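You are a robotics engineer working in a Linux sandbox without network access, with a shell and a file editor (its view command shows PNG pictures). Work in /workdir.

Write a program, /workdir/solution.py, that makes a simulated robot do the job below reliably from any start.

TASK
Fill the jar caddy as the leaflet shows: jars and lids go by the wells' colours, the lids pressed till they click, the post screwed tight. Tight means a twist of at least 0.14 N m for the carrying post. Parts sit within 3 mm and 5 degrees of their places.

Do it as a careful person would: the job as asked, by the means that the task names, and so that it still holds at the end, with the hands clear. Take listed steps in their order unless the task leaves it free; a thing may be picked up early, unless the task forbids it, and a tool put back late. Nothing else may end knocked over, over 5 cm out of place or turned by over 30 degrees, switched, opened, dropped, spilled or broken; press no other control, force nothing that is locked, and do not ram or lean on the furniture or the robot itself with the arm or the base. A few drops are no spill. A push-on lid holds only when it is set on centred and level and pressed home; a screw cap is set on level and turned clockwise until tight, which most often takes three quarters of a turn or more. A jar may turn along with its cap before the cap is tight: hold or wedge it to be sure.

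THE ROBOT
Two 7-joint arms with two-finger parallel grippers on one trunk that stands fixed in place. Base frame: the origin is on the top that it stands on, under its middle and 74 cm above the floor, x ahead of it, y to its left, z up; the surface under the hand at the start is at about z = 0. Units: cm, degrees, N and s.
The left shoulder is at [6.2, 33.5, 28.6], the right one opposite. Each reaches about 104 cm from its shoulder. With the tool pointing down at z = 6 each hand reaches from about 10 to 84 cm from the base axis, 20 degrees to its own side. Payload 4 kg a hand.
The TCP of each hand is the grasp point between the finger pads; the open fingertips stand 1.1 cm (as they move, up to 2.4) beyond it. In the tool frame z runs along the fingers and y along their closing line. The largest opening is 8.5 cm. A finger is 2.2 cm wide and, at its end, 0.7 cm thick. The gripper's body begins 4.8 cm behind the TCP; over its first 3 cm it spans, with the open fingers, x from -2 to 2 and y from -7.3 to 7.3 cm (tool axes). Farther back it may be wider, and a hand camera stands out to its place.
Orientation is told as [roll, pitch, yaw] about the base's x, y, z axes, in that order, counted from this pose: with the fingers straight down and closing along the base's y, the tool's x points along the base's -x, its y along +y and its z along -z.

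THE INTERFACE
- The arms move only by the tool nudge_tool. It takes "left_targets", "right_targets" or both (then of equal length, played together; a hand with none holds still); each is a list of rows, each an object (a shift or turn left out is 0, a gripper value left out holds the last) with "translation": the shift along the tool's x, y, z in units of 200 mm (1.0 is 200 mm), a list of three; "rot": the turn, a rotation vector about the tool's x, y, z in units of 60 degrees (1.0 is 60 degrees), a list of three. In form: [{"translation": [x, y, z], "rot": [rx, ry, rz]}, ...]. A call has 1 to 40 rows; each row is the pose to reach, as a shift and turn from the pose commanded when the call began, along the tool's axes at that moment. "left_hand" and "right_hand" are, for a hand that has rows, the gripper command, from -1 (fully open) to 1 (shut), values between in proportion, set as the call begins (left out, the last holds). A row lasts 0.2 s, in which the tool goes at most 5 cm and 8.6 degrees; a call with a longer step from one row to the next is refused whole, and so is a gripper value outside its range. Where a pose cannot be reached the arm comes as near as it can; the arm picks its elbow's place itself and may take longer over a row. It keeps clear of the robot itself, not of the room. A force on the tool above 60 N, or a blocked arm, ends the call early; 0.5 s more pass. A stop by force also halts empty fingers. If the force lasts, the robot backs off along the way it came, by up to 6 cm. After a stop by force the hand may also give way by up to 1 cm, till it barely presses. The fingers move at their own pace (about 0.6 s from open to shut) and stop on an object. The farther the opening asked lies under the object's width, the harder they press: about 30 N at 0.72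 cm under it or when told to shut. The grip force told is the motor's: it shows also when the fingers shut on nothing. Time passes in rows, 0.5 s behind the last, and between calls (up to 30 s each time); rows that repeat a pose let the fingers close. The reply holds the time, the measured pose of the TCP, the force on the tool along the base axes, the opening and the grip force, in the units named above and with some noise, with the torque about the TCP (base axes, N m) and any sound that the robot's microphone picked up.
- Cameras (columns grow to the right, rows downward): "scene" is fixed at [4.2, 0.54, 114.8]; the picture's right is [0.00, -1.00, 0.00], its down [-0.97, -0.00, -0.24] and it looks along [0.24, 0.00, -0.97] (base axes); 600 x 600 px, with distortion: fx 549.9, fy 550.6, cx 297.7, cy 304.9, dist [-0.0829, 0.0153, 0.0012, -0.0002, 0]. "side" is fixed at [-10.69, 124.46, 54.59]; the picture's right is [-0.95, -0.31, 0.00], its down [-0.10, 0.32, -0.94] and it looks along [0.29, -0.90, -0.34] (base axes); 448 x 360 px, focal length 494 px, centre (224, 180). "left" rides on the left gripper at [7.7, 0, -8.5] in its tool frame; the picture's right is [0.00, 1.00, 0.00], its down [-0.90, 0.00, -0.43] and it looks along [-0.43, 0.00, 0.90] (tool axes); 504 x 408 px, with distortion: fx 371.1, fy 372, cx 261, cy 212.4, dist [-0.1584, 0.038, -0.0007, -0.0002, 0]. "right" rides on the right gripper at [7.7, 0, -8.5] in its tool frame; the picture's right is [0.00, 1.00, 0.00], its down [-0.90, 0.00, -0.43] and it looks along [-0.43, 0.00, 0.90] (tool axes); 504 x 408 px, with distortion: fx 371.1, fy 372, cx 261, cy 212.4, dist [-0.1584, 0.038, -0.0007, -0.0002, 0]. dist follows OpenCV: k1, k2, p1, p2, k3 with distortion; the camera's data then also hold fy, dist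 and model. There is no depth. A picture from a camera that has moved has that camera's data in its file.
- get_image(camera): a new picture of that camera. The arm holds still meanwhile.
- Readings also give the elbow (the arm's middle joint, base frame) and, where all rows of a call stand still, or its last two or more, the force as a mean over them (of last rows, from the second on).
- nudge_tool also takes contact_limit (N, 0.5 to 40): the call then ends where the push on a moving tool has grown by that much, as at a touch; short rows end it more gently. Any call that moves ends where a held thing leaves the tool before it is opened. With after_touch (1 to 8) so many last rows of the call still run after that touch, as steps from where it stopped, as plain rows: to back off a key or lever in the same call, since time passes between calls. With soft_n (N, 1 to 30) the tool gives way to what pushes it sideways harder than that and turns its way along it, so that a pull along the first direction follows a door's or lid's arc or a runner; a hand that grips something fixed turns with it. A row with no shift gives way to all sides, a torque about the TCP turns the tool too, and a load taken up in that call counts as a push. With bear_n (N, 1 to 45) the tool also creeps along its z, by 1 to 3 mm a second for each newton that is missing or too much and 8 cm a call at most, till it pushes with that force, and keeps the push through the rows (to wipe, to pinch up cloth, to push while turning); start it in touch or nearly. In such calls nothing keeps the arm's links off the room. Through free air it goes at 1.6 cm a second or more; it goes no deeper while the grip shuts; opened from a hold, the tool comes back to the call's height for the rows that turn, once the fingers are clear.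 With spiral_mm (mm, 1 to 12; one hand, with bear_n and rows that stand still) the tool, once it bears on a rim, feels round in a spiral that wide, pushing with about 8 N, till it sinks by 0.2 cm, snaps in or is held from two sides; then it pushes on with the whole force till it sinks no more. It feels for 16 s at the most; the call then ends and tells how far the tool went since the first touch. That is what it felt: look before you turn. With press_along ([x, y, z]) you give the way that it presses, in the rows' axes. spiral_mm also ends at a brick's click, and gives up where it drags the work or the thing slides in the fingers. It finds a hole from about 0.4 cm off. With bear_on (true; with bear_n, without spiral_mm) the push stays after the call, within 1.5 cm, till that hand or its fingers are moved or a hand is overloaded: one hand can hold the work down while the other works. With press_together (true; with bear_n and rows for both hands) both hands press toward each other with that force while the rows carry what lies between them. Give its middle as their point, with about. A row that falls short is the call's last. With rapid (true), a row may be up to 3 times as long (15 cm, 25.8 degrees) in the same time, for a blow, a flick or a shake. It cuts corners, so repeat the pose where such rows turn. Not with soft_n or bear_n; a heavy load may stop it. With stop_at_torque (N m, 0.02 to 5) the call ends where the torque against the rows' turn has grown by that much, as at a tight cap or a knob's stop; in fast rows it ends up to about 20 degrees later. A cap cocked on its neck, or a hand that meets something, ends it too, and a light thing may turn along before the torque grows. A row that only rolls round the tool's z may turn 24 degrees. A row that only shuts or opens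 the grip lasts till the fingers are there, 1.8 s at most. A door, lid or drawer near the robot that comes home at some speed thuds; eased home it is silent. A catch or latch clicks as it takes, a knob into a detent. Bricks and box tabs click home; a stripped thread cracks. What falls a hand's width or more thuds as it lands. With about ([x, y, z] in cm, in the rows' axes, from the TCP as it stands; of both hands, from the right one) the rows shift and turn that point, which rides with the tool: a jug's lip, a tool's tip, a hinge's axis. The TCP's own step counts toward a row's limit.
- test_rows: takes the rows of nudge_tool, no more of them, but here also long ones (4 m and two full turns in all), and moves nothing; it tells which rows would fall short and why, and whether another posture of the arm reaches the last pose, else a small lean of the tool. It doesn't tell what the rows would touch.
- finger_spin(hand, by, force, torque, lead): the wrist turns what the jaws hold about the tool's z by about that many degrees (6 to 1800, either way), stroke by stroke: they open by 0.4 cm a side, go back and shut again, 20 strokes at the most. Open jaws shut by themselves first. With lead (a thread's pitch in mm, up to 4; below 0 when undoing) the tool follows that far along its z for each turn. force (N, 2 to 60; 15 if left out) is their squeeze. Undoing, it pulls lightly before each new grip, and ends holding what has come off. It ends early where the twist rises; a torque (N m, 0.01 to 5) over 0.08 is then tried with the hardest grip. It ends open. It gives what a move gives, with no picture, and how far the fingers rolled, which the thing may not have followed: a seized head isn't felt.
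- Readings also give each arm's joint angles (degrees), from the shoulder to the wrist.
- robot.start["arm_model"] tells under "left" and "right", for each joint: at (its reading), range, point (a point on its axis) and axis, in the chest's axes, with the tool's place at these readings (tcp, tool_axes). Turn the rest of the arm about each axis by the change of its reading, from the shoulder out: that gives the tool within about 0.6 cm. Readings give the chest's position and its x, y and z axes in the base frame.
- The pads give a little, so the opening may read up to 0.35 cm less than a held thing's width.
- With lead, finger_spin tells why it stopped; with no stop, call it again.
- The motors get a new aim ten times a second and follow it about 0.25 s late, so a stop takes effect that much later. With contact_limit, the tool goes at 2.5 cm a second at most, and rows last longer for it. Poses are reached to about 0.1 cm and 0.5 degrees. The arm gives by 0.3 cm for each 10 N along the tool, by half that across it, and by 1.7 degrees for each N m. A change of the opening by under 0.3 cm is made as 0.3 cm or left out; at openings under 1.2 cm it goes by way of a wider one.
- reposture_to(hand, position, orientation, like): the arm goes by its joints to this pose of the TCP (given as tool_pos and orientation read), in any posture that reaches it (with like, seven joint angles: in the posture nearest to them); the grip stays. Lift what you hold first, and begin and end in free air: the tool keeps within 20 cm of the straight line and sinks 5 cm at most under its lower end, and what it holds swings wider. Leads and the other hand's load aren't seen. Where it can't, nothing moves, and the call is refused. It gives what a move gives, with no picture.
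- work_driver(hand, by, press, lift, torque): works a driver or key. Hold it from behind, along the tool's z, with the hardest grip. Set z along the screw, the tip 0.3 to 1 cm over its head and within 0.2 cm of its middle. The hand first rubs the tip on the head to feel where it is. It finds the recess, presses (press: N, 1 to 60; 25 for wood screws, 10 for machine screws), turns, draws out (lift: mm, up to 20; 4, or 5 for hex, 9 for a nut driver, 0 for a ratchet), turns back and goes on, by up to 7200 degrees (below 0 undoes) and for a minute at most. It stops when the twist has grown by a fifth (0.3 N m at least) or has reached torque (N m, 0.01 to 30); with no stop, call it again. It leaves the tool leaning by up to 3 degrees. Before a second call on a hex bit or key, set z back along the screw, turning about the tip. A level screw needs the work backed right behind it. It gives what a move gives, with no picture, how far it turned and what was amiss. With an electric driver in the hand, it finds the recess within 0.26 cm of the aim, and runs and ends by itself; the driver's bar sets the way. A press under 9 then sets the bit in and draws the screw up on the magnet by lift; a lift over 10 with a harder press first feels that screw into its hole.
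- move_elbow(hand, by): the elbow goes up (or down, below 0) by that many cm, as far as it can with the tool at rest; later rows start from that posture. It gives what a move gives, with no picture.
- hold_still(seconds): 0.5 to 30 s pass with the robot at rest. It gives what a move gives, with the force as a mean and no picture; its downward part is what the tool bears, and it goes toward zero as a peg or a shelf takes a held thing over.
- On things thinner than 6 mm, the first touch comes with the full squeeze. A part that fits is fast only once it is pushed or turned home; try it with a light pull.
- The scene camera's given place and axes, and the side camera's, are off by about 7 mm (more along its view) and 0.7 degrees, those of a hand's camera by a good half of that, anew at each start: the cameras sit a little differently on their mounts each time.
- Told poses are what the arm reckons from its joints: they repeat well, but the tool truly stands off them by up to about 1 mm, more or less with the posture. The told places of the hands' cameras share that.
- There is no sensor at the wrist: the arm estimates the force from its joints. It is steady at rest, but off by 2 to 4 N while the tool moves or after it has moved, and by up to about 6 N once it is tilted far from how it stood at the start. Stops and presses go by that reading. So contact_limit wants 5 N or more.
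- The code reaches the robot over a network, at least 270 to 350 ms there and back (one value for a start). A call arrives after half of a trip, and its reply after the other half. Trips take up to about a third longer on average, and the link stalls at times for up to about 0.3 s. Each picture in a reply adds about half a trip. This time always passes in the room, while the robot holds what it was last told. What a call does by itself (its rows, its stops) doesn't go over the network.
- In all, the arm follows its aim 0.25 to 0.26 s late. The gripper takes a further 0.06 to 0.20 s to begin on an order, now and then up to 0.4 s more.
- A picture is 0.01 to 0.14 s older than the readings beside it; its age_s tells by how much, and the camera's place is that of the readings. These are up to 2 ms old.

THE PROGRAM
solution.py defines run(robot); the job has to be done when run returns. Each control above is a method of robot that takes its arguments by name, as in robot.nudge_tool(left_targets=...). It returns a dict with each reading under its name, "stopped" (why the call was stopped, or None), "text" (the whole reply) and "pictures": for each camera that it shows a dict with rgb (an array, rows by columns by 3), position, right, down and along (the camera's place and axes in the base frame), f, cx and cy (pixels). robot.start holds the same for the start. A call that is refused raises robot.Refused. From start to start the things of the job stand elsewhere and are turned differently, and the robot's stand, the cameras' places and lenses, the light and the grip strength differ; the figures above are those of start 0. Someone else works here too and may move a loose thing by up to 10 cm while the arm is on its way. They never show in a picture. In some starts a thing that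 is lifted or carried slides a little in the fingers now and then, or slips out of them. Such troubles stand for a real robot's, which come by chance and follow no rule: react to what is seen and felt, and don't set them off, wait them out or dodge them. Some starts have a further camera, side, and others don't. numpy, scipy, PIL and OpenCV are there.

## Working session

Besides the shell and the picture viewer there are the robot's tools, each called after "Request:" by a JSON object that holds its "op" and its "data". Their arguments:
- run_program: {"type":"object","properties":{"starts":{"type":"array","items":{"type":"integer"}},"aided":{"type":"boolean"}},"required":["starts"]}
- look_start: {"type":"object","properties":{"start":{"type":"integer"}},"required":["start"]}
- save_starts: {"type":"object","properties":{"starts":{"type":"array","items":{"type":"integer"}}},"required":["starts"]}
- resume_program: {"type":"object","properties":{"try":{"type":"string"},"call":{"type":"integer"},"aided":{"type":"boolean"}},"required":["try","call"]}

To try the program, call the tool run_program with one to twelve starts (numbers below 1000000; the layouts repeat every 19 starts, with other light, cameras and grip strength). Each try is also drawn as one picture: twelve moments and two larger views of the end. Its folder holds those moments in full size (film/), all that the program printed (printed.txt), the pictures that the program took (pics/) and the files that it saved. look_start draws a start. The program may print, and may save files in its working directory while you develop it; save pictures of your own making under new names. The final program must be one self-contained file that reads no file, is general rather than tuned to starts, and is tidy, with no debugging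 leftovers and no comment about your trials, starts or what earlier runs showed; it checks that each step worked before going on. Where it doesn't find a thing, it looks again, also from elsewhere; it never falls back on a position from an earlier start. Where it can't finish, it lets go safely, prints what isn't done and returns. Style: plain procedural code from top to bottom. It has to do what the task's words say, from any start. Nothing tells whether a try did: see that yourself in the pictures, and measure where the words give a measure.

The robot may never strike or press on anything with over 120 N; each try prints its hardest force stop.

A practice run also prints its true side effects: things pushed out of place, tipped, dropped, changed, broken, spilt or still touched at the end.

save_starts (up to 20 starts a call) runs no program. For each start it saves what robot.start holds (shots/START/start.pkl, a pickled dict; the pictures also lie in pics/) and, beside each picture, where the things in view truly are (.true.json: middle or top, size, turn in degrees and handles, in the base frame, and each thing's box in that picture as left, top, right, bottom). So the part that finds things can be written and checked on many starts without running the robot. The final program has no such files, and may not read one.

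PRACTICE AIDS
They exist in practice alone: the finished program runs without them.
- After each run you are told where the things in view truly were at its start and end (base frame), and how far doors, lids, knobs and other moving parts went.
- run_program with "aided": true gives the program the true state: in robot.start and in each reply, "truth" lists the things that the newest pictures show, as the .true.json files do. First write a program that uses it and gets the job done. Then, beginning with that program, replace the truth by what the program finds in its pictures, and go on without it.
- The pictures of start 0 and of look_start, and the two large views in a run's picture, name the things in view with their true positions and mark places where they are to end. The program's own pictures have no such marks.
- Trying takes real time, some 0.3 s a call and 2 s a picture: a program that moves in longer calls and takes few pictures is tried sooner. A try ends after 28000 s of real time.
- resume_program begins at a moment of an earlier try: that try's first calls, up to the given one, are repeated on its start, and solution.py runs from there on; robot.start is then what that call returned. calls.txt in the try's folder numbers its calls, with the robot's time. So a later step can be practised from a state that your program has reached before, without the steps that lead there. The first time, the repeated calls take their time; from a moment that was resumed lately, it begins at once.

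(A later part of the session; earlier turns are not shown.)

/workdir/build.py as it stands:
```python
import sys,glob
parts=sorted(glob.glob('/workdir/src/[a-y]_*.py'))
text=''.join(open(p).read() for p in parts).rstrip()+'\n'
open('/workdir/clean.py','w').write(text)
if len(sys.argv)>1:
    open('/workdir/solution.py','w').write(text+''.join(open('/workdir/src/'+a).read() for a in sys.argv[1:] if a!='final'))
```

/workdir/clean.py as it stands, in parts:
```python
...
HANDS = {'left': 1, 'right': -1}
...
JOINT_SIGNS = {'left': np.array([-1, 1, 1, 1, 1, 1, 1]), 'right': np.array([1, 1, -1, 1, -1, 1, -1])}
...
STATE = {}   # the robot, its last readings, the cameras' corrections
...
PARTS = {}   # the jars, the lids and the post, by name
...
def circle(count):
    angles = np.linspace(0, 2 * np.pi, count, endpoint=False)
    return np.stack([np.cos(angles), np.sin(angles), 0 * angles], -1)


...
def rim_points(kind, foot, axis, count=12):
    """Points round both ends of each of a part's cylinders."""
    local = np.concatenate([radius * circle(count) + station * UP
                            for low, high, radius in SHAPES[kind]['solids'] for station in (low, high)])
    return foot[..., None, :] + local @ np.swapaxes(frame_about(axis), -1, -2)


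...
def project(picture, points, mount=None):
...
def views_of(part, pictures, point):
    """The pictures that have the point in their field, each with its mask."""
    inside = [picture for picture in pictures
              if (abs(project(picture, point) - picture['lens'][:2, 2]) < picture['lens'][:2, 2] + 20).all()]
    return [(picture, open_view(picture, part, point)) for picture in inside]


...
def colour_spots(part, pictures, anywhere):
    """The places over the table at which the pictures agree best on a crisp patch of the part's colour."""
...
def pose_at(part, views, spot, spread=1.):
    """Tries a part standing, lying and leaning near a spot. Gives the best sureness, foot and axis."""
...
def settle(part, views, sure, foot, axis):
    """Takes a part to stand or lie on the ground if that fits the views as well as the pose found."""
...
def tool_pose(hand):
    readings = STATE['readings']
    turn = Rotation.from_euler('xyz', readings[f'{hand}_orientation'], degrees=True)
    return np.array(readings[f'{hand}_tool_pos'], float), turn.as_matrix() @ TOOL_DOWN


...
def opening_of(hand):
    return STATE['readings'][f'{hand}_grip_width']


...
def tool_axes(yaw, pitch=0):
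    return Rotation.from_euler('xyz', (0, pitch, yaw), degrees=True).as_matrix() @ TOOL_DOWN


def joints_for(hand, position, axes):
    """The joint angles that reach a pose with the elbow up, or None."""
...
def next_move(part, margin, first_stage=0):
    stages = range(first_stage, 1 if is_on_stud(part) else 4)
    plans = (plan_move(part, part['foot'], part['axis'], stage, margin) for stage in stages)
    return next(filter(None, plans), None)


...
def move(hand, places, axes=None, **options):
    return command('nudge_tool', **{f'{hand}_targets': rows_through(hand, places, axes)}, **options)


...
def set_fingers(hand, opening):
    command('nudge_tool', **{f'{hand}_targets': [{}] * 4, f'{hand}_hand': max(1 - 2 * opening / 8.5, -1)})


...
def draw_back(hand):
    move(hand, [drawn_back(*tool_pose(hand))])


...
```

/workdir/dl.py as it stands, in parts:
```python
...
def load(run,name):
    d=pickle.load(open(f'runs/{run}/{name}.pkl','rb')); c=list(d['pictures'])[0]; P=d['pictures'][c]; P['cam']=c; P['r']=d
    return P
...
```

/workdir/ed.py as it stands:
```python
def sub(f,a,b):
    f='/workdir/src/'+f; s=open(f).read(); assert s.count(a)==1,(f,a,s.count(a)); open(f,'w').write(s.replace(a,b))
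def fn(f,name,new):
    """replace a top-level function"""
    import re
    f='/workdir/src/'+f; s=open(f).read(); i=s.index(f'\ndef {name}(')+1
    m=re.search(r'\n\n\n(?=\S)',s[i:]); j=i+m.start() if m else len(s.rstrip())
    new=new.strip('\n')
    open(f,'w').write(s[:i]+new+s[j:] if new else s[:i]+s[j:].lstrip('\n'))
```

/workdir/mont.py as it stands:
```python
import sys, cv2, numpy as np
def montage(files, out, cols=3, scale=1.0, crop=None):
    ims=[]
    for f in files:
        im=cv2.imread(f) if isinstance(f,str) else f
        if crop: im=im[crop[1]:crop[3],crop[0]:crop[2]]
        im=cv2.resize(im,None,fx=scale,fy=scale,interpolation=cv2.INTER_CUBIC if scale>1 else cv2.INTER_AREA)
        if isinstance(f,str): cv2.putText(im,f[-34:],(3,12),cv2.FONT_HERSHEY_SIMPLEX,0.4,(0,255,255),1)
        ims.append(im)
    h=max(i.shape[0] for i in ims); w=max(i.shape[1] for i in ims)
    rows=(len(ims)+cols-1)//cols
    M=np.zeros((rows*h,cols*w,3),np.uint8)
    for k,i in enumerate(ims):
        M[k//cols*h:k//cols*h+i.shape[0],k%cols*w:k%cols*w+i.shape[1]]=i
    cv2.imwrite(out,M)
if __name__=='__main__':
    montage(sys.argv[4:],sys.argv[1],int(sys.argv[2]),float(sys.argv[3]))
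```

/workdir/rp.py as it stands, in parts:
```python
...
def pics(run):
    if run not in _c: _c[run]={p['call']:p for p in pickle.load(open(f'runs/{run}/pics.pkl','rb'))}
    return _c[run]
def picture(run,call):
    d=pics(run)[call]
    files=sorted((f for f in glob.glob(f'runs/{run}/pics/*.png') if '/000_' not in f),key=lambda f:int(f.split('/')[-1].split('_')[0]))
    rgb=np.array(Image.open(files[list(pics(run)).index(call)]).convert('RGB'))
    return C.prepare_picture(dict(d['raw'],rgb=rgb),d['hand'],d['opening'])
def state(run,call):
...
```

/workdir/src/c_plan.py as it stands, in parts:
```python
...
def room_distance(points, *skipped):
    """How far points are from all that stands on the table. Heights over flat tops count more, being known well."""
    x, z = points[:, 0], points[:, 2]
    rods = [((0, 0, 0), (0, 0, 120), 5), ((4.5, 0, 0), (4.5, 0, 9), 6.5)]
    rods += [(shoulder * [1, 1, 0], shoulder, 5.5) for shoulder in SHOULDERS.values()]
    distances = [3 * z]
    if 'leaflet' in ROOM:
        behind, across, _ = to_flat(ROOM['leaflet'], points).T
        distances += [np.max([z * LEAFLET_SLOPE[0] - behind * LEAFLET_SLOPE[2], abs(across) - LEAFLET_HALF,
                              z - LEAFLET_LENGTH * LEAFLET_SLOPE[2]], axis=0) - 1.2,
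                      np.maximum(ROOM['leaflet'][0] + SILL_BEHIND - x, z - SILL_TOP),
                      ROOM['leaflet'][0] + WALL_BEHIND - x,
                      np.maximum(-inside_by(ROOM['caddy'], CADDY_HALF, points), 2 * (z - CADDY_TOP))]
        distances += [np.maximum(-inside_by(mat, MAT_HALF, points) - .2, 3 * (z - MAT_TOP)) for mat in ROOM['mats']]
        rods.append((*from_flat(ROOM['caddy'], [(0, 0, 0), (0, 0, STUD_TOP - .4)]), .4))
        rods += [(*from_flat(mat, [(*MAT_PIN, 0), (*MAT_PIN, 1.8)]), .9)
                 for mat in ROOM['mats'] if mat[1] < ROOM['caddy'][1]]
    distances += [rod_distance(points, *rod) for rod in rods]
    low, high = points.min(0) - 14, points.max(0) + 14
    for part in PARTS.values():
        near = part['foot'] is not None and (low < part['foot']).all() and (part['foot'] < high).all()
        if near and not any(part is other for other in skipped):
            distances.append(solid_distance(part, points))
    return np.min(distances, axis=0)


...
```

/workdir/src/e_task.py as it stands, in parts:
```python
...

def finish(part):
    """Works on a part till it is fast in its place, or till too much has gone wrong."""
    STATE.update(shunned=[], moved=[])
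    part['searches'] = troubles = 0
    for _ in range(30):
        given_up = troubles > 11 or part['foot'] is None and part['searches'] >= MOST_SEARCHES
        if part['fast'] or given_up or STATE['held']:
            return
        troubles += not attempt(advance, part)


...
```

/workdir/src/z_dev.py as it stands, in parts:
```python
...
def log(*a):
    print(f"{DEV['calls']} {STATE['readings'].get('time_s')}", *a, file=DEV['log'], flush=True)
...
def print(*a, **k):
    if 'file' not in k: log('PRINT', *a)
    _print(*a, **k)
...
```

```bash
cd /workdir && cat > q1.py <<'E'
from rp import *
run='041_start26'
P=[state(run,c)[0] for c in (398,400,402)]
d=pics(run)[402]; print(d['truth'].get('black lid'))
part=C.PARTS['black lid']; part['searches']=1
for any_ in (0,1): print([s.tolist() for s in C.colour_spots(part,P,any_)])
for spot in ([37.7,.2,4.1],[36.4,-.3,4.4]):
    spot=np.array(spot)
    v=C.views_of(part,P,spot)
    r=C.pose_at(part,v,spot,1.8); print(r)
    if r[1] is not None:
        s=C.settle(part,v,*r); print('settled',s)
part.update(foot=s[1],axis=s[2])
for h in C.HANDS:
    C.STATE['readings'][h+'_joint angles']=(C.joints_for(h,np.array([30.,55*C.HANDS[h],32]),C.tool_axes(170*C.HANDS[h]))*C.JOINT_SIGNS[h]).tolist()
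for m in (.2,-.35,-.8):
    t=time.time(); p=C.next_move(part,m); print(m, p and (p['hand'],p['grip']['lean'],p['pick']['room'],p['pick']['opening'],p['pick']['axes'][:,1],p['foot'],p['axis']), time.time()-t)
print('---')
run='041_start22'
P=[state(run,c)[0] for c in (390,392,394)]
cv2.imwrite('v/a.png',np.hstack([cv2.resize(P[2]['rgb'][60:220,:200,::-1].astype(np.uint8),(600,480)), cv2.resize(cv2.imread('runs/041_start22/pics/000_side.png'),(597,480))]))
E
python q1.py
```

```text
{'name': 'black lid', 'centre': [37.7, 1.0, 4.7], 'size': [4.6, 4.6, 1.6], 'yaw': -4.0, 'tilt': 156, 'foot_top_z': [3.0, 6.4]}
[[28.0, -5.172808004695446, 1.2], [53.0, 6.827191995304554, 1.2], [29.0, 0.8271919953045539, 1.2], [54.0, 12.827191995304554, 1.2], [54.0, 9.827191995304554, 1.2], [28.0, 4.827191995304554, 1.2], [28.0, -2.172808004695446, 1.2], [29.0, 10.827191995304554, 1.2], [53.0, 3.827191995304554, 1.2], [22.0, 23.827191995304553, 1.2]]
[[29.0, 2.827191995304554, 1.2], [29.0, -5.172808004695446, 1.2], [29.0, -2.172808004695446, 1.2], [29.0, 10.827191995304554, 1.2], [29.0, 5.827191995304554, 1.2], [53.0, 6.827191995304554, 1.2], [54.0, 12.827191995304554, 1.2], [29.0, -8.172808004695446, 1.2], [54.0, 9.827191995304554, 1.2], [29.0, 13.827191995304554, 2.2]]
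(np.float64(0.3660953881689016), array([35.62,  1.93,  8.65]), array([-0.05, -0.33, -0.94]))
settled (np.float64(0.3660953881689016), array([35.62,  1.93,  8.65]), array([-0.05, -0.33, -0.94]))
(np.float64(0.36121553325363953), array([38.45,  0.6 ,  5.01]), array([-0.92,  0.37, -0.13]))
settled (np.float64(0.4102247239882076), array([38.26,  0.5 ,  5.4 ]), array([-0.93,  0.37,  0.  ]))
0.2 None 5.732633590698242
-0.35 ('right', 90, np.float64(0.010286375557045702), 5.4, array([0.37, 0.93, 0.  ]), array([23.5 ,  0.53,  2.24]), array([0., 1., 0.])) 4.803226947784424
-0.8 ('right', 90, np.float64(0.010286375557045702), 5.4, array([0.37, 0.93, 0.  ]), array([23.5 ,  0.53,  2.24]), array([0., 1., 0.])) 4.664411783218384
---
```

View /workdir/v/a.png

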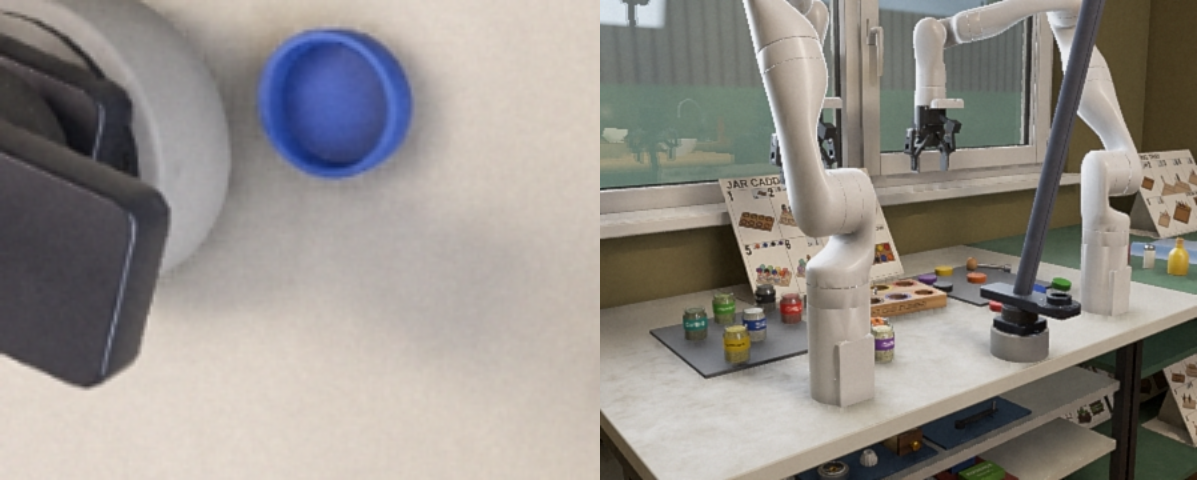

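```bash
cd /workdir && cat > q2.py <<'E'
from rp import *
import json
def draw(im,proj,k):
    sets=[(5.6*C.circle(40),(0,0,255)),(5.6*C.circle(40)+[0,0,4.6],(0,255,0)),(np.array([(x,y,z) for x in (-10,10) for y in (-3,3) for z in (9,11)]),(0,255,255)),(np.array([(0,0,z) for z in range(0,60,5)]),(255,0,255))]
    for pts,col in sets:
        for u in proj(pts): cv2.circle(im,tuple(int(v) for v in u*k),2,col,-1)
ims=[]
for run in ('041_start22','041_start26','041_start25'):
    for cam in ('side','scene'):
        try: j=json.load(open(f'runs/{run}/pics/000_{cam}.json'))
        except FileNotFoundError: continue
        im=cv2.imread(f'runs/{run}/pics/000_{cam}.png'); k=4
        def proj(p):
            q=(p-j['position'])@np.array([j['right'],j['down'],j['along']]).T
            return q[:,:2]/q[:,2:]*j['f']+[j['cx'],j['cy']]
        im=cv2.resize(im,None,fx=k,fy=k,interpolation=cv2.INTER_CUBIC); draw(im,proj,k)
        c=(proj(np.array([[0,0,8.]]))[0]*k).astype(int); im=cv2.copyMakeBorder(im,400,400,400,400,0)
        ims.append(im[c[1]+230:c[1]+570,c[0]+200:c[0]+600])
p=state('041_start22',394)[0]
im=cv2.resize(p['rgb'][:,:,::-1].astype(np.uint8),None,fx=1.5,fy=1.5); draw(im,lambda q:C.project(p,q),1.5); ims.append(im[:340,:400])
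ims=ims[:5]+ims[-1:]
while len(ims)%3: ims.append(0*ims[0])
cv2.imwrite('v/a.png',np.vstack([np.hstack(ims[i:i+3]) for i in range(0,len(ims),3)]))
E
python q2.py
```

```text
(no output)
```

View /workdir/v/a.png

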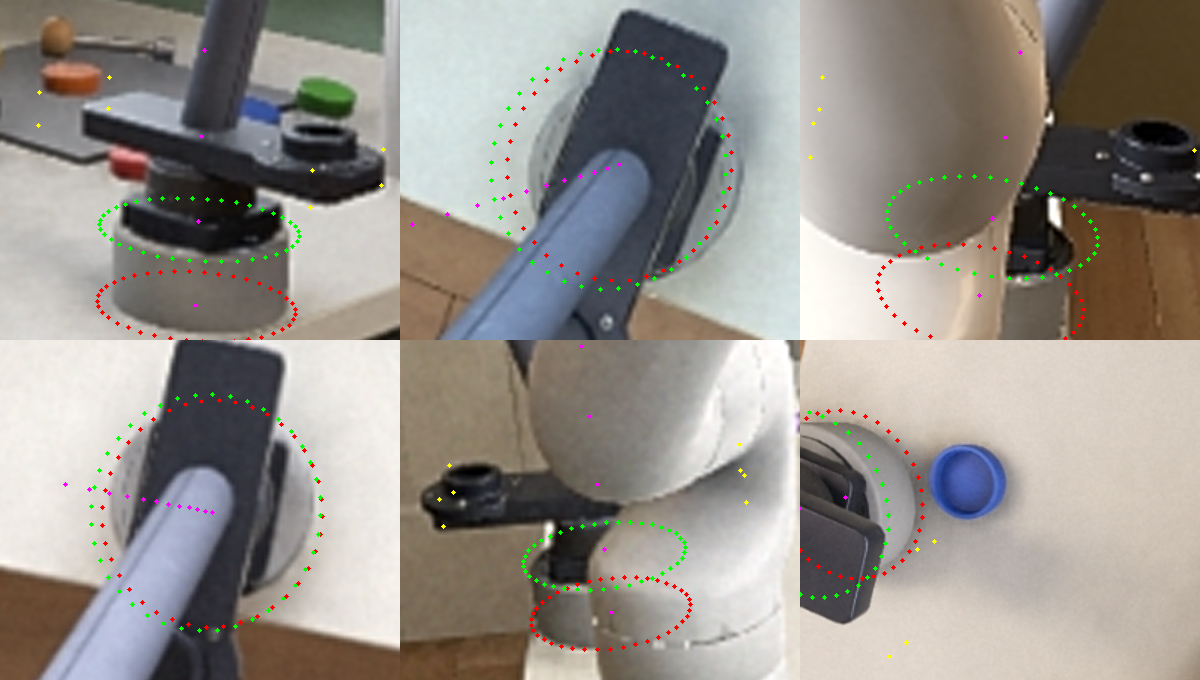

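```bash
cd /workdir && export OMP_NUM_THREADS=1 && cp -r src /tmp/src_033 && python - <<'E'
from ed import *
sub('c_plan.py',"rods = [((0, 0, 0), (0, 0, 120), 5), ((4.5, 0, 0), (4.5, 0, 9), 6.5)]","rods = [((0, 0, 0), (0, 0, 120), 5.3), ((2, 0, 8), (2, 0, 10), 6)]   # the scene camera's stand")
sub('e_task.py','''def finish(part):
    """Works on a part till it is fast in its place, or till too much has gone wrong."""''','''def finish(part, most_troubles):
    """Works on a part till it is fast in its place, or till too much has gone wrong."""''')
sub('e_task.py',"given_up = troubles > 11 or","given_up = troubles >= most_troubles or")
sub('e_task.py',"            finish(part)\n","            finish(part, 5 if turn else 12)\n")
E
python build.py; cat > q3.py <<'E'
from rp import *
run='041_start22'
P=[state(run,c)[0] for c in (390,392,394)]
part=C.PARTS['blue lid']; part.update(foot=np.array([7.97,4.58,1.6]),axis=-C.UP)
for h in C.HANDS:
    C.STATE['readings'][h+'_joint angles']=(C.joints_for(h,np.array([30.,55*C.HANDS[h],32]),C.tool_axes(170*C.HANDS[h]))*C.JOINT_SIGNS[h]).tolist()
for f in ([7.97,4.58,1.6],[7.6,0,1.6],[9,-2,1.6],[3,-7.5,1.6],[10,0,1.6]):
  for ax,z in ((-1,1.6),(1,0)):
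    part.update(foot=np.array([f[0],f[1],z]),axis=ax*C.UP)
    for m in (.45,.2,-.35,-.8):
        p=C.next_move(part,m)
        if p: break
    print(f[:2],ax,m, p and (p['hand'],p['grip']['lean'],round(p['pick']['room'],2),p['pick']['opening'],p['pick']['axes'][:,2],p['foot'],p['axis']))
E
python q3.py; cat resume.py
```

```text
[7.97, 4.58] -1 0.45 ('right', -134, np.float64(0.5), 6.7, array([-0.58, -0.42, -0.69]), array([22.  , -5.12,  2.24]), array([-0., -1.,  0.]))
[7.97, 4.58] 1 0.45 ('right', -46, np.float64(0.5), 6.7, array([-0.58, -0.42, -0.69]), array([16.  ,  0.08,  0.  ]), array([0., 0., 1.]))
[7.6, 0] -1 -0.8 None
[7.6, 0] 1 -0.8 None
[9, -2] -1 -0.35 ('left', -134, np.float64(0.03), 5.4, array([-0.71,  0.11, -0.69]), array([34.57, 24.65,  3.08]), array([-0.71, -0.71,  0.  ]))
[9, -2] 1 -0.35 ('left', -22, np.float64(-0.33), 5.4, array([-0.37,  0.06, -0.93]), array([32.52,  0.62,  6.35]), array([0., 0., 1.]))
[3, -7.5] -1 -0.8 None
[3, -7.5] 1 -0.8 None
[10, 0] -1 0.45 ('left', -134, np.float64(0.75), 6.7, array([-0.72, -0.07, -0.69]), array([34.57, 24.65,  3.08]), array([-0.71, -0.71,  0.  ]))
[10, 0] 1 0.45 ('right', -34, np.float64(0.55), 6.7, array([-0.56, -0.06, -0.83]), array([23.5 ,  3.08,  0.  ]), array([0., 0., 1.]))
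"""resume.py RUN CALL [extra hooks]: builds a solution.py that goes on from a logged picture"""
import sys,pickle,base64,subprocess
run,call=sys.argv[1],int(sys.argv[2])
subprocess.run(['python','build.py','z_dev.py']+sys.argv[3:])
d=[p for p in pickle.load(open(f'runs/{run}/pics.pkl','rb')) if p['call']==call][0]
blob=base64.b64encode(pickle.dumps({k:d[k] for k in ('PARTS','ROOM','mount','white','held')})).decode()
open('solution.py','a').write(f'''

def survey():
    import base64
    d=pickle.loads(base64.b64decode('{blob}'))
    PARTS.clear(); PARTS.update(d['PARTS']); ROOM.update(d['ROOM']); STATE.update(mount=d['mount'],white=d['white'])
    for p in PARTS.values(): p.setdefault('askew',False); p.update(searches=0)
    STATE['readings'].update(STATE['robot'].hold_still(seconds=.5))
    if d['held']:
        STATE['held']=dict(d['held'],part=PARTS[d['held']['part']['name']])
        recover()
''')
```

```bash
cd /workdir && export OMP_NUM_THREADS=1 && python resume.py 041_start22 394
```

```text
(no output)
```

Request:
{"op": "resume_program", "data": {"try": "041_start22", "call": 394}}

```text
start 22: the program ran to its end; ended at 2176 s after 488 calls; force stops 0; side effects: none; picture: runs/042_start22/film.png
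truly, at the start (base frame, cm): jar caddy middle [37.0, 3.2, 2.3], turned -99.0 degrees; caper jar middle [40.4, 41.2, 3.8], turned -111.0 degrees; pistachio jar middle [46.1, 33.2, 3.8], turned -91.0 degrees; lemon zest jar middle [25.9, 40.1, 3.8], turned 57.0 degrees; chilli jar middle [37.7, 23.2, 3.8], turned -93.0 degrees; garlic jar middle [12.5, 20.2, 3.0], turned 105.0 degrees; pepper jar middle [47.3, 23.5, 3.8], turned -10.0 degrees; salt jar middle [33.2, 33.2, 3.8], turned 117.0 degrees; cumin jar middle [21.1, 15.6, 2.1], turned 163.0 degrees; teal lid middle [32.7, -40.6, 1.5], turned -138.0 degrees; green lid middle [21.1, -39.1, 1.2], turned 20.0 degrees; yellow lid middle [47.4, -26.1, 1.6], turned -32.0 degrees; red lid middle [19.4, -16.4, 0.8], turned -87.0 degrees; purple lid middle [43.5, -17.2, 1.6], turned -75.0 degrees; black lid middle [36.1, -15.4, 1.6], turned -92.0 degrees; blue lid middle [21.2, -30.1, 1.2], turned -60.0 degrees
truly, at the end (base frame, cm): jar caddy middle [37.1, 3.2, 2.3], turned -99.0 degrees; caper jar middle [42.7, 12.1, 4.3], turned -156.0 degrees; pistachio jar middle [41.7, 5.6, 4.3], turned -152.0 degrees; lemon zest jar middle [40.7, -0.7, 4.3], turned 135.0 degrees; chilli jar middle [39.6, -7.0, 4.3], turned -137.0 degrees; garlic jar middle [34.6, 13.3, 4.3], turned 76.0 degrees; pepper jar middle [33.5, 7.0, 4.3], turned 141.0 degrees; salt jar middle [32.6, 0.7, 4.3], turned 43.0 degrees; cumin jar middle [31.5, -5.6, 4.3], turned 94.0 degrees; teal lid middle [42.7, 12.1, 7.1], turned -57.0 degrees; green lid middle [41.7, 5.6, 7.1], turned 85.0 degrees; yellow lid middle [40.7, -0.7, 7.1], turned -79.0 degrees; red lid middle [39.6, -7.0, 7.1], turned -117.0 degrees; purple lid middle [34.6, 13.3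, 7.1], turned -45.0 degrees; black lid middle [33.5, 7.0, 7.1], turned -77.0 degrees; blue lid middle [32.6, 0.7, 7.1], turned -124.0 degrees
the fingers didn't get hold of the post
the fingers didn't get hold of the post
the fingers didn't get hold of the post
the fingers didn't get hold of the post
the fingers didn't get hold of the post
the fingers didn't get hold of the post
the fingers didn't get hold of the post
the fingers didn't get hold of the post
the fingers didn't get hold of the post
the fingers didn't get hold of the post
the fingers didn't get hold of the post
the fingers didn't get hold of the post
the fingers didn't get hold of the post
the fingers didn't get hold of the post
the fingers didn't get hold of the post
the fingers didn't get hold of the post
the fingers didn't get hold of the post
Not done: post
```

```bash
cd /workdir && export OMP_NUM_THREADS=1 && sed -n '/PLAN post/,$p' runs/042_start22/log.txt | cut -c1-190 | head -24; grep -n "post" runs/041_start22/log.txt | cut -c1-190 | head; n=$(grep -m1 "track post" runs/042_start22/log.txt | cut -d' ' -f1); echo $n; python - <<'E'
from rp import *
run='042_start22'
cs=[c for c,d in pics(run).items()]
import re
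calls=[int(l.split()[0]) for l in open(f'runs/{run}/log.txt') if 'track post' in l][:3]
ims=[]
for c in calls:
    p,d=state(run,c); im=np.ascontiguousarray(p['rgb'][:,:,::-1].astype(np.uint8)); part=C.PARTS['post']
    for u in C.project(p,C.rim_points('post',part['foot'],part['axis'])): cv2.circle(im,tuple(int(v) for v in u),1,(0,0,255),-1)
    ims.append(im)
cv2.imwrite('v/a.png',np.hstack(ims))
E
```

```text
123 1261.5 PLAN post right -55 to [ 37.   -20.94   0.8 ] [0. 0. 1.] from [ 37.54 -40.12   1.9 ] [0.77 0.64 0.07] room 1.4/3.4 5.4
127 1286.9   track post 0.78 [-0.08  0.03  0.  ] 
131 1294.7   carry from [ 42.33 -36.12   3.94]
134 1305.8   held z 10.7 [-5.83  0.    3.88] 40.7 w 1.2 
134 1305.8   carry from [ 37.15 -22.52  10.69]
137 1311.2   held z 12.5 [ 5.95  0.   -4.19] 42.8 w 1.2 
137 1311.2   carry from [ 40.57 -21.48  12.51]
140 1315.8   held z 10.6 [ 0.07  0.   -0.15] 0.9 w 1.2 
142 1321.9   feel 0.19 True [1.0, -1.3, 3.3]
144 1325.5 PLAN post right 0 final from [ 37.01 -20.94   0.8 ] [0. 0. 1.] room 8.1/5.6 4.1
147 1330.7   track post 0.55 [-7.48  8.86  0.28] 
147 1330.7 PLAN post right -55 to [19.   -4.44  0.  ] [0. 0. 1.] from [ 29.52 -12.07   1.08] [ 0.42 -0.89  0.16] room 0.6/3.4 1.3
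150 1343.3   track post 0.58 [0.24 0.25 0.  ] 
154 1351.3   carry from [ 32.02 -17.51   3.73]
156 1353.0 !! reposture_to reposture_to was refused: it found no way there; nothing moved None
167 1364.7   held z 16.7 [0.08 0.   0.06] 0.0 w 1.2 
169 1370.6   feel 0.59 True [0.3, 0.1, 3.3]
171 1374.2 PLAN post right 0 final from [19.04 -4.47  0.  ] [0. 0. 1.] room 6.2/5.6 4.1
174 1379.7   track post 0.62 [-2.17 -5.08  0.42] 
174 1379.7 PLAN post right 0 final from [16.87 -9.54  0.42] [0.32 0.59 0.74] room 2.9/5.6 4.1
177 1385.8   track post 0.73 [-1.8  -3.59  0.68] 
177 1385.8 PLAN post right 90 to [ 19.   -10.03   1.11] [0.   1.   0.06] from [ 15.07 -13.14   1.1 ] [0.47 0.88 0.07] room 2.5/5.6 2.4
180 1394.0   track post 0.45 [-0.37 -0.16  0.  ] 
180 1394.0   LOST post [19.78 -4.34  1.8 ]
212:827 2340.2 PLAN post right -55 to [ 37.   -20.94   0.8 ] [0. 0. 1.] from [ 37.54 -40.12   1.9 ] [0.77 0.64 0.07] room 1.4/3.4 5.4
213:831 2367.5   track post 0.82 [-0.03 -0.01  0.  ] 
215:837 2379.6 DROP post [ 29.54 -35.32   7.53] [0.6  0.78 0.18]
217:839 2384.0   LOST post [ 35.57 -27.6    9.27]
218:839 2384.0 !! nudge_tool the post slipped out None
219:839 2384.0 PRINT the post slipped out
221:847 2416.5   find [('blue lid', None), ('post', array([ 27.87, -35.06,   1.9 ]))]
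222:847 2416.5 PLAN post right -55 to [ 32.5  -20.92   0.8 ] [0. 0. 1.] from [ 27.87 -35.06   1.9 ] [0.6  0.79 0.07] room 1.4/3.4 8.5
223:850 2429.5   track post 1.04 [-0.15  0.15  0.  ] 
225:856 2438.3 !! reposture_to reposture_to was refused: it found no way there; nothing moved None
127
```

View /workdir/v/a.png

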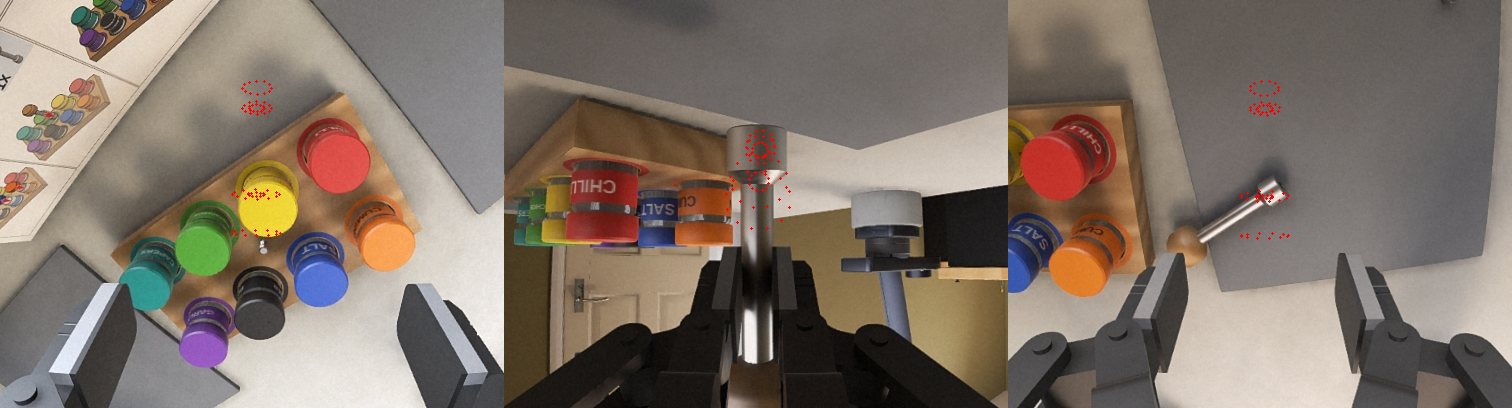

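```bash
cd /workdir && export OMP_NUM_THREADS=1 && sed -i 's/files\[list(pics(run)).index(call)\]/files[list(pics(run)).index(call)-len(pics(run))]/' rp.py && python - <<'E'
import glob,re
for f in sorted(glob.glob('runs/*/log.txt')):
    L=open(f).read().split('\n')
    for i,l in enumerate(L):
        m=re.search(r'PLAN post (\w+) (-?\d+) to (\[.*?\]) \[0\. 0\. 1\.\]',l)
        if m:
            j=i+1
            while j<len(L) and 'PLAN' not in L[j]: j+=1
            seg=L[i+1:j]
            feel=[s.split('feel')[1][:32] for s in seg if 'feel' in s]; held=[re.sub(r' +',' ',s.split('held')[1])[7:36] for s in seg if 'held' in s]
            if feel and j+1<len(L): print(f[5:-8],m[1][0],m[2],held[-1],feel[-1],'->',re.sub(r' +',' ',[s for s in L[j+1:j+4] if 'track' in s or 1][0].split('track post')[-1])[:28])
E
python - <<'E'
from rp import *
run='042_start22'
ims=[]
for c in (134,137,140,147,150,167,174,177,180):
    p,d=state(run,c); im=np.ascontiguousarray(p['rgb'][:,:,::-1].astype(np.uint8)); part=C.PARTS['post']
    for u in C.project(p,C.rim_points('post',part['foot'],part['axis'])): cv2.circle(im,tuple(int(v) for v in u),1,(0,0,255),-1)
    im=cv2.resize(im,(420,340)); cv2.putText(im,str(c),(5,20),0,.7,(0,0,255),2); ims.append(im)
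cv2.imwrite('v/a.png',np.vstack([np.hstack(ims[i:i+3]) for i in (0,3,6)]))
E
```

```text
Traceback (most recent call last):
  File "<stdin>", line 11, in <module>
IndexError: list index out of range
```

View /workdir/v/a.png

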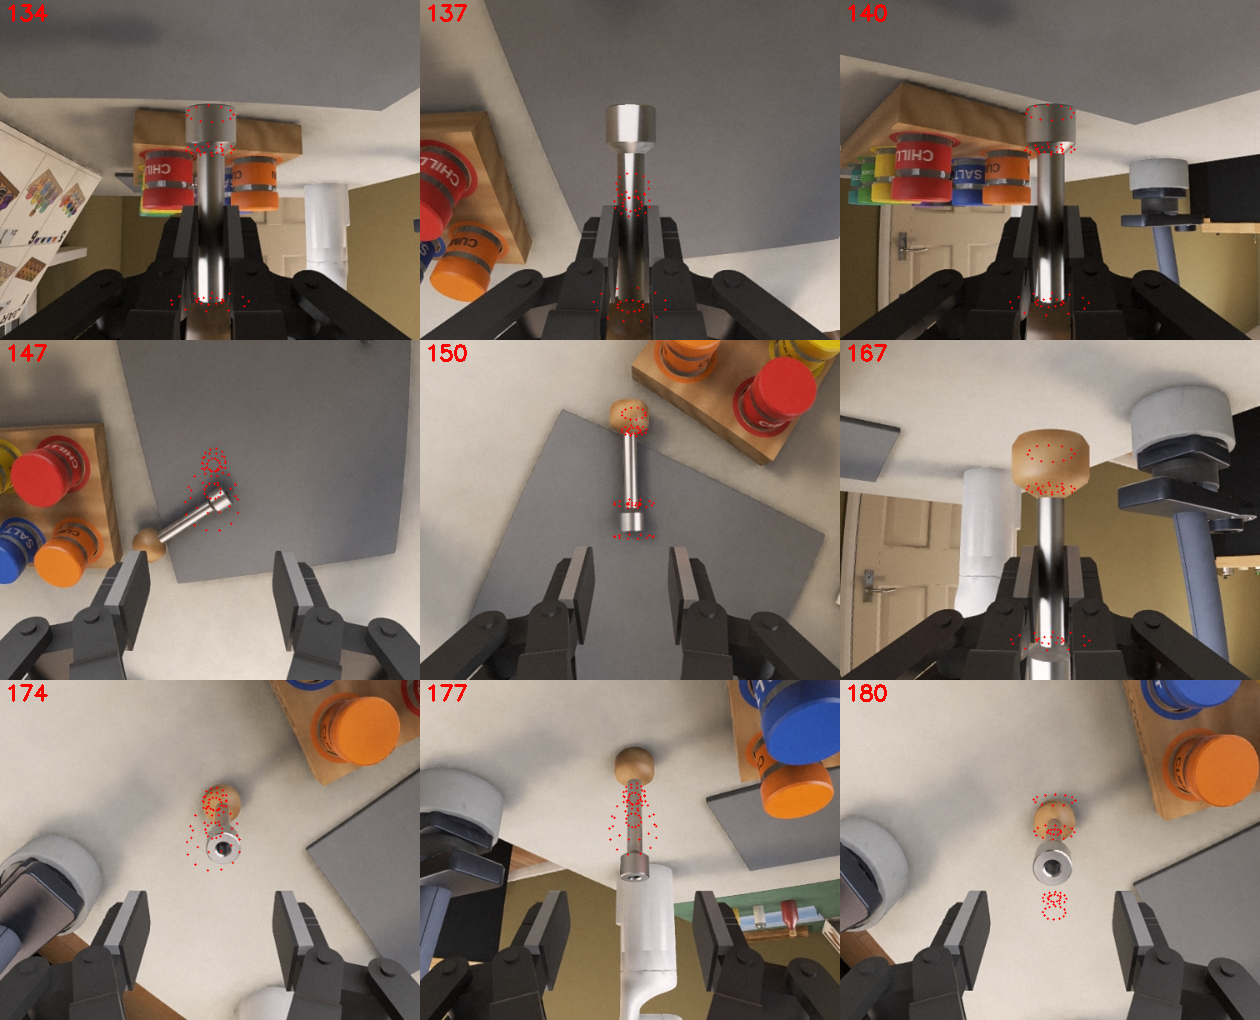

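```bash
cd /workdir && cat > q4.py <<'E'
import glob,re,sys
for f in sorted(x for a in sys.argv[1:] for x in glob.glob(f'runs/{a}/log.txt')):
    L=open(f).read().split('\n')
    for i,l in enumerate(L):
        m=re.search(r'PLAN post (\w+) (-?\d+) to (\[.*?\]) \[0\. 0\. 1\.\]',l)
        if m:
            j=i+1
            while j<len(L) and 'PLAN' not in L[j]: j+=1
            seg=L[i+1:j]
            feel=[re.sub(r' +',' ',s.split('feel')[1])[:32] for s in seg if 'feel' in s]; held=[re.sub(r' +',' ',s.split('held z')[1])[6:30] for s in seg if 'held z' in s]
            nxt=[s for s in L[j+1:j+4] if 'track' in s]
            if feel and held and nxt: print(f[5:-8].replace('start',''),m[1][0],m[2],held[-1],feel[-1],'->',re.sub(r' +',' ',nxt[0].split('track post')[-1])[:26])
E
python q4.py '0[1-4]*'; sed -n '/PLAN post/,$p' runs/042_start22/log.txt | sed -n 25,42p | cut -c1-150
```

```text
016_20 r -55 [-0.01 0. 0.05] 0.3 w 1.  0.09 True [-1.2, -2.2, 0.6] ->  1.24 [0.05 0. 0. ] 
016_21 r -55 [0.09 0. 0.1 ] 0.2 w 1.2  0.17 True [2.5, -1.1, -0.6] ->  1.23 [-0.08 -0.31 0. ] 
016_26 r -55 [ 0.14 -0. -0.16] 1.2 w   0.11 True [-1.7, 1.4, -0.1] ->  1.20 [-0.05 0.07 0. ] 
016_4 r -55 [ 0.07 -0. 0.08] 0.1 w 1  0.08 True [-0.1, -2.2, 1.6] ->  1.11 [0.03 0.12 0. ] 
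016_4 r -55 [ 0.17 -0. -0.11] 1.0 w   0.16 True [-0.6, -2.7, 1.5] ->  1.10 [ 0.14 -0.04 0. ] 
016_6 r -55 [0.06 0. 0.05] 0.1 w 1.2  0.01 True [-0.7, 5.5, 0.8] ->  1.27 [ 0.13 -0.07 0. ] 
019_4 r -55 [ 0.09 0. -0.08] 0.7 w 1  0.01 True [0.0, -0.6, 1.4] ->  1.15 [0.1 0.12 0. ] 
032_65 r -55 [ 0.32 0. -0.41] 2.9 w 1  0.10 True [0.0, -0.8, 4.1] ->  0.41 [-1.35 10.76 0.28] 
032_65 r -45 [-0.05 0. -0.04] 0.0 w 1  0.09 True [-0.7, 0.3, 2.7] ->  1.12 [-0.04 -0.19 0. ] 
034_69 r -55 [0.12 0. 0.18] 0.4 w 1.2  -0.04 True [-0.5, 0.3, -0.2] ->  1.27 [-0.02 0.06 0. ] 
041_22 r -55 [0.04 0. 0.06] 0.2 w 1.2  0.03 True [-0.4, -0.3, 3.4] ->  1.24 [0.01 0.06 0. ] 
041_23 r -55 [ 0.01 0. -0.06] 0.3 w 1  0.15 True [1.8, 1.6, 1.8] ->  1.17 [ 0.05 -0.09 0. ] 
041_24 r -55 [-0. 0. 0.09] 0.4 w 1.19  0.05 True [1.2, -0.8, 0.8] ->  1.21 [ 0.01 -0.01 0. ] 
041_25 r -55 [0.07 0. 0.15] 0.5 w 1.2  0.01 True [-2.1, 1.6, 2.9] ->  1.25 [-0.03 0.06 0. ] 
041_26 l -55 [0.05 0. 0.02] 0.0 w 1.2  0.09 True [0.4, -0.3, -3.4] ->  1.27 [-0.05 -0.03 0. ] 
041_26 r -55 [-0.01 0. 0.05] 0.3 w 1.  0.11 True [-1.2, 2.8, 1.8] ->  1.28 [-0.04 0.05 0. ] 
041_29 r -55 [0. 0. 0.] 0.0 w 1.21   0.04 True [-0.7, 1.3, 1.3] ->  1.16 [-0.08 0.03 0. ] 
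041_29 r -55 [0. 0. 0.] 0.0 w 1.21   0.10 True [-1.6, 0.8, 2.7] ->  1.24 [-0.12 0.07 0. ] 
042_22 r -55 [ 0.07 0. -0.15] 0.9 w 1  0.19 True [1.0, -1.3, 3.3] ->  0.55 [-7.48 8.86 0.28] 
042_22 r -55 [0.08 0. 0.06] 0.0 w 1.2  0.59 True [0.3, 0.1, 3.3] ->  0.62 [-2.17 -5.08 0.42] 
187 1412.6   caddy 0.96 [-0.01  0.07  0.05]
187 1412.6   find [('post', array([ -5.7 , -20.35,   0.92]))]
187 1412.6 PLAN post right 0 final from [ -5.7  -20.35   0.92] [0.64 0.32 0.7 ] room 2.4/5.6 4.1
190 1423.5   track post 0.71 [ 1.6  -5.44  1.  ] 
190 1423.5 PLAN post right 0 final from [ -4.11 -25.79   1.92] [0.66 0.5  0.56] room 3.1/5.6 4.1
193 1427.5   track post 0.31 [ 0.17 -0.04  0.  ] 
193 1427.5   LOST post [  2.5  -20.81   7.54]
228 1512.0   find [('post', array([31.7 ,  3.6 ,  8.48]))]
228 1512.0 PLAN post right -45 to [20.5   4.58  0.  ] [0. 0. 1.] from [31.7   3.6   8.48] [ 0.78 -0.39  0.48] room 2.2/3.4 2.1
231 1546.6   track post 0.42 [1.3  8.07 0.28] 
231 1546.6   LOST post [39.53 -0.33 13.3 ]
290 1707.0   find [('post', array([38.22, 11.94,  3.1 ]))]
290 1707.0 PLAN post left 0 final from [38.22 11.94  3.1 ] [0. 0. 1.] room 3.6/5.6 4.1
294 1747.7   track post 0.60 [ 0.84  6.11 -0.77] 
294 1747.7 PLAN post left 0 final from [39.06 18.05  2.33] [-0.04 -0.67  0.74] room 0.8/5.6 4.1
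297 1756.4   track post 0.44 [ 3.8  -0.57  0.07] 
297 1756.4   LOST post [38.64 11.35  9.74]
308 1791.9   caddy 0.97 [-0.01 -0.07 -0.02]
```

```bash
cd /workdir && grep -n " 13[12][0-9]\.[0-9] s" runs/042_start22/calls.txt | cut -d: -f2 | tr '\n' ';'; cat clean.py > solution.py && cat >> solution.py <<'E'


def run(robot):
    STATE.update(robot=robot, readings=dict(robot.start), heard='', held=None)
    hand = 'right'
    def show(tag):
        r = robot.get_image(camera='right'); robot.get_image(camera='side')
        print(tag, tool_pose(hand)[0], opening_of(hand), r['right_contact_force'], r['right_ft_torque'], STATE['heard'])
    show('down')
    set_fingers(hand, 2.9); show('open')
    p, a = tool_pose(hand)
    move(hand, [p - 1.5 * a[:, 2]]); show('back')
    draw_back(hand); show('away')
E
```

```text
530 1311.2 s reposture_to;531 1311.5 s get_image;532 1313.4 s nudge_tool;533 1315.8 s reposture_to;534 1316.0 s get_image;535 1318.0 s nudge_tool;536 1321.9 s nudge_tool;537 1323.7 s nudge_tool;538 1325.5 s nudge_tool;539 1327.5 s nudge_tool;
```

Request:
{"op": "resume_program", "data": {"try": "042_start22", "call": 536}}

```text
start 22: the program crashed; ended at 1321 s after 2 calls; force stops 0; side effects: pc post is still touched; picture: runs/043_start22/film.png
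truly, at the start (base frame, cm): jar caddy middle [37.0, 3.2, 2.3], turned -99.0 degrees; caper jar middle [40.4, 41.2, 3.8], turned -111.0 degrees; pistachio jar middle [46.1, 33.2, 3.8], turned -91.0 degrees; lemon zest jar middle [25.9, 40.1, 3.8], turned 57.0 degrees; chilli jar middle [37.7, 23.2, 3.8], turned -93.0 degrees; garlic jar middle [12.5, 20.2, 3.0], turned 105.0 degrees; pepper jar middle [47.3, 23.5, 3.8], turned -10.0 degrees; salt jar middle [33.2, 33.2, 3.8], turned 117.0 degrees; cumin jar middle [21.1, 15.6, 2.1], turned 163.0 degrees; teal lid middle [32.7, -40.6, 1.5], turned -138.0 degrees; green lid middle [21.1, -39.1, 1.2], turned 20.0 degrees; yellow lid middle [47.4, -26.1, 1.6], turned -32.0 degrees; red lid middle [19.4, -16.4, 0.8], turned -87.0 degrees; purple lid middle [43.5, -17.2, 1.6], turned -75.0 degrees; black lid middle [36.1, -15.4, 1.6], turned -92.0 degrees; blue lid middle [21.2, -30.1, 1.2], turned -60.0 degrees
truly, at the end (base frame, cm): jar caddy middle [37.1, 3.2, 2.3], turned -99.0 degrees; caper jar middle [42.7, 12.1, 4.3], turned -156.0 degrees; pistachio jar middle [41.7, 5.6, 4.3], turned -152.0 degrees; lemon zest jar middle [40.7, -0.7, 4.3], turned 135.0 degrees; chilli jar middle [39.6, -7.0, 4.3], turned -137.0 degrees; garlic jar middle [34.6, 13.3, 4.3], turned 75.0 degrees; pepper jar middle [33.6, 7.0, 4.3], turned 142.0 degrees; salt jar middle [32.5, 0.7, 4.3], turned 42.0 degrees; cumin jar middle [31.5, -5.6, 4.3], turned 94.0 degrees; teal lid middle [42.7, 12.1, 7.1], turned -57.0 degrees; green lid middle [41.7, 5.6, 7.1], turned 85.0 degrees; yellow lid middle [40.7, -0.7, 7.1], turned -79.0 degrees; red lid middle [39.6, -7.0, 7.1], turned -117.0 degrees; purple lid middle [34.6, 13.3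, 7.1], turned -45.0 degrees; black lid middle [33.6, 7.0, 7.1], turned -77.0 degrees; blue lid middle [32.5, 0.7, 7.1], turned -125.0 degrees
Traceback (most recent call last):
  File "solution.py", line 1798, in run
    show('down')
    ~~~~^^^^^^^^
  File "solution.py", line 1797, in show
    print(tag, tool_pose(hand)[0], opening_of(hand), r['right_contact_force'], r['right_ft_torque'], STATE['heard'])
                                                     ~^^^^^^^^^^^^^^^^^^^^^^^
KeyError: 'right_contact_force'
```

```bash
cd /workdir && sed -i "s/r\['right_contact_force'\], r\['right_ft_torque'\]/STATE['readings']['right_contact_force'], STATE['readings']['right_ft_torque']/" solution.py
```

```text
(no output)
```

Request:
{"op": "resume_program", "data": {"try": "042_start22", "call": 536}}

```text
start 22: the program ran to its end; ended at 1328 s after 11 calls; force stops 0; side effects: none; picture: runs/044_start22/film.png
truly, at the start (base frame, cm): jar caddy middle [37.0, 3.2, 2.3], turned -99.0 degrees; caper jar middle [40.4, 41.2, 3.8], turned -111.0 degrees; pistachio jar middle [46.1, 33.2, 3.8], turned -91.0 degrees; lemon zest jar middle [25.9, 40.1, 3.8], turned 57.0 degrees; chilli jar middle [37.7, 23.2, 3.8], turned -93.0 degrees; garlic jar middle [12.5, 20.2, 3.0], turned 105.0 degrees; pepper jar middle [47.3, 23.5, 3.8], turned -10.0 degrees; salt jar middle [33.2, 33.2, 3.8], turned 117.0 degrees; cumin jar middle [21.1, 15.6, 2.1], turned 163.0 degrees; teal lid middle [32.7, -40.6, 1.5], turned -138.0 degrees; green lid middle [21.1, -39.1, 1.2], turned 20.0 degrees; yellow lid middle [47.4, -26.1, 1.6], turned -32.0 degrees; red lid middle [19.4, -16.4, 0.8], turned -87.0 degrees; purple lid middle [43.5, -17.2, 1.6],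 turned -75.0 degrees; black lid middle [36.1, -15.4, 1.6], turned -92.0 degrees; blue lid middle [21.2, -30.1, 1.2], turned -60.0 degrees
truly, at the end (base frame, cm): jar caddy middle [37.1, 3.2, 2.3], turned -99.0 degrees; caper jar middle [42.7, 12.1, 4.3], turned -156.0 degrees; pistachio jar middle [41.7, 5.6, 4.3], turned -152.0 degrees; lemon zest jar middle [40.7, -0.7, 4.3], turned 135.0 degrees; chilli jar middle [39.6, -7.0, 4.3], turned -137.0 degrees; garlic jar middle [34.6, 13.3, 4.3], turned 75.0 degrees; pepper jar middle [33.6, 7.0, 4.3], turned 142.0 degrees; salt jar middle [32.5, 0.7, 4.3], turned 42.0 degrees; cumin jar middle [31.5, -5.6, 4.3], turned 94.0 degrees; teal lid middle [42.7, 12.1, 7.1], turned -57.0 degrees; green lid middle [41.7, 5.6, 7.1], turned 85.0 degrees; yellow lid middle [40.7, -0.7, 7.1], turned -79.0 degrees; red lid middle [39.6, -7.0, 7.1], turned -117.0 degrees; purple lid middle [34.6, 13.3, 7.1], turned -45.0 degrees; black lid middle [33.6, 7.0, 7.1], turned -77.0 degrees; blue lid middle [32.5, 0.7, 7.1], turned -125.0 degrees
down [ 37.89 -22.03   7.21] 1.2 [-0.3, -1.5, 2.9] [-0.25, -0.24, -0.11] 
open [ 37.9  -22.04   7.21] 2.88 [0.0, -1.7, 2.6] [-0.26, -0.24, -0.09] 
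back [ 38.61 -23.07   7.97] 2.88 [-0.9, -0.9, 3.0] [-0.29, -0.21, -0.34] 
away [ 44.5  -31.38  14.41] 2.88 [0.8, -0.6, 1.7] [-0.03, -0.16, -0.09]
```

```bash
cd /workdir && d=$(ls -d runs/044*) && ls $d/pics | grep png | tr '\n' ' ' && python - <<'E'
import glob,cv2,numpy as np,json
d=glob.glob('runs/044*')[0]
R=sorted(glob.glob(d+'/pics/*right.png'))[-4:]; S=sorted(glob.glob(d+'/pics/*side.png'))[-4:]
j=json.load(open(S[0][:-3]+'json')); q=(np.array([37,-21,7])-j['position'])@np.array([j['right'],j['down'],j['along']]).T; c=(q[:2]/q[2]*j['f']+[j['cx'],j['cy']]).astype(int)
cv2.imwrite('v/a.png',np.vstack([np.hstack([cv2.resize(cv2.imread(f),(320,260)) for f in R]),np.hstack([cv2.resize(cv2.imread(f)[c[1]-40:c[1]+40,c[0]-50:c[0]+50],(320,256),interpolation=cv2.INTER_CUBIC) for f in S])]))
E
```

```text
594_right.png 595_side.png 597_right.png 598_side.png 600_right.png 601_side.png 603_right.png 604_side.png 
```

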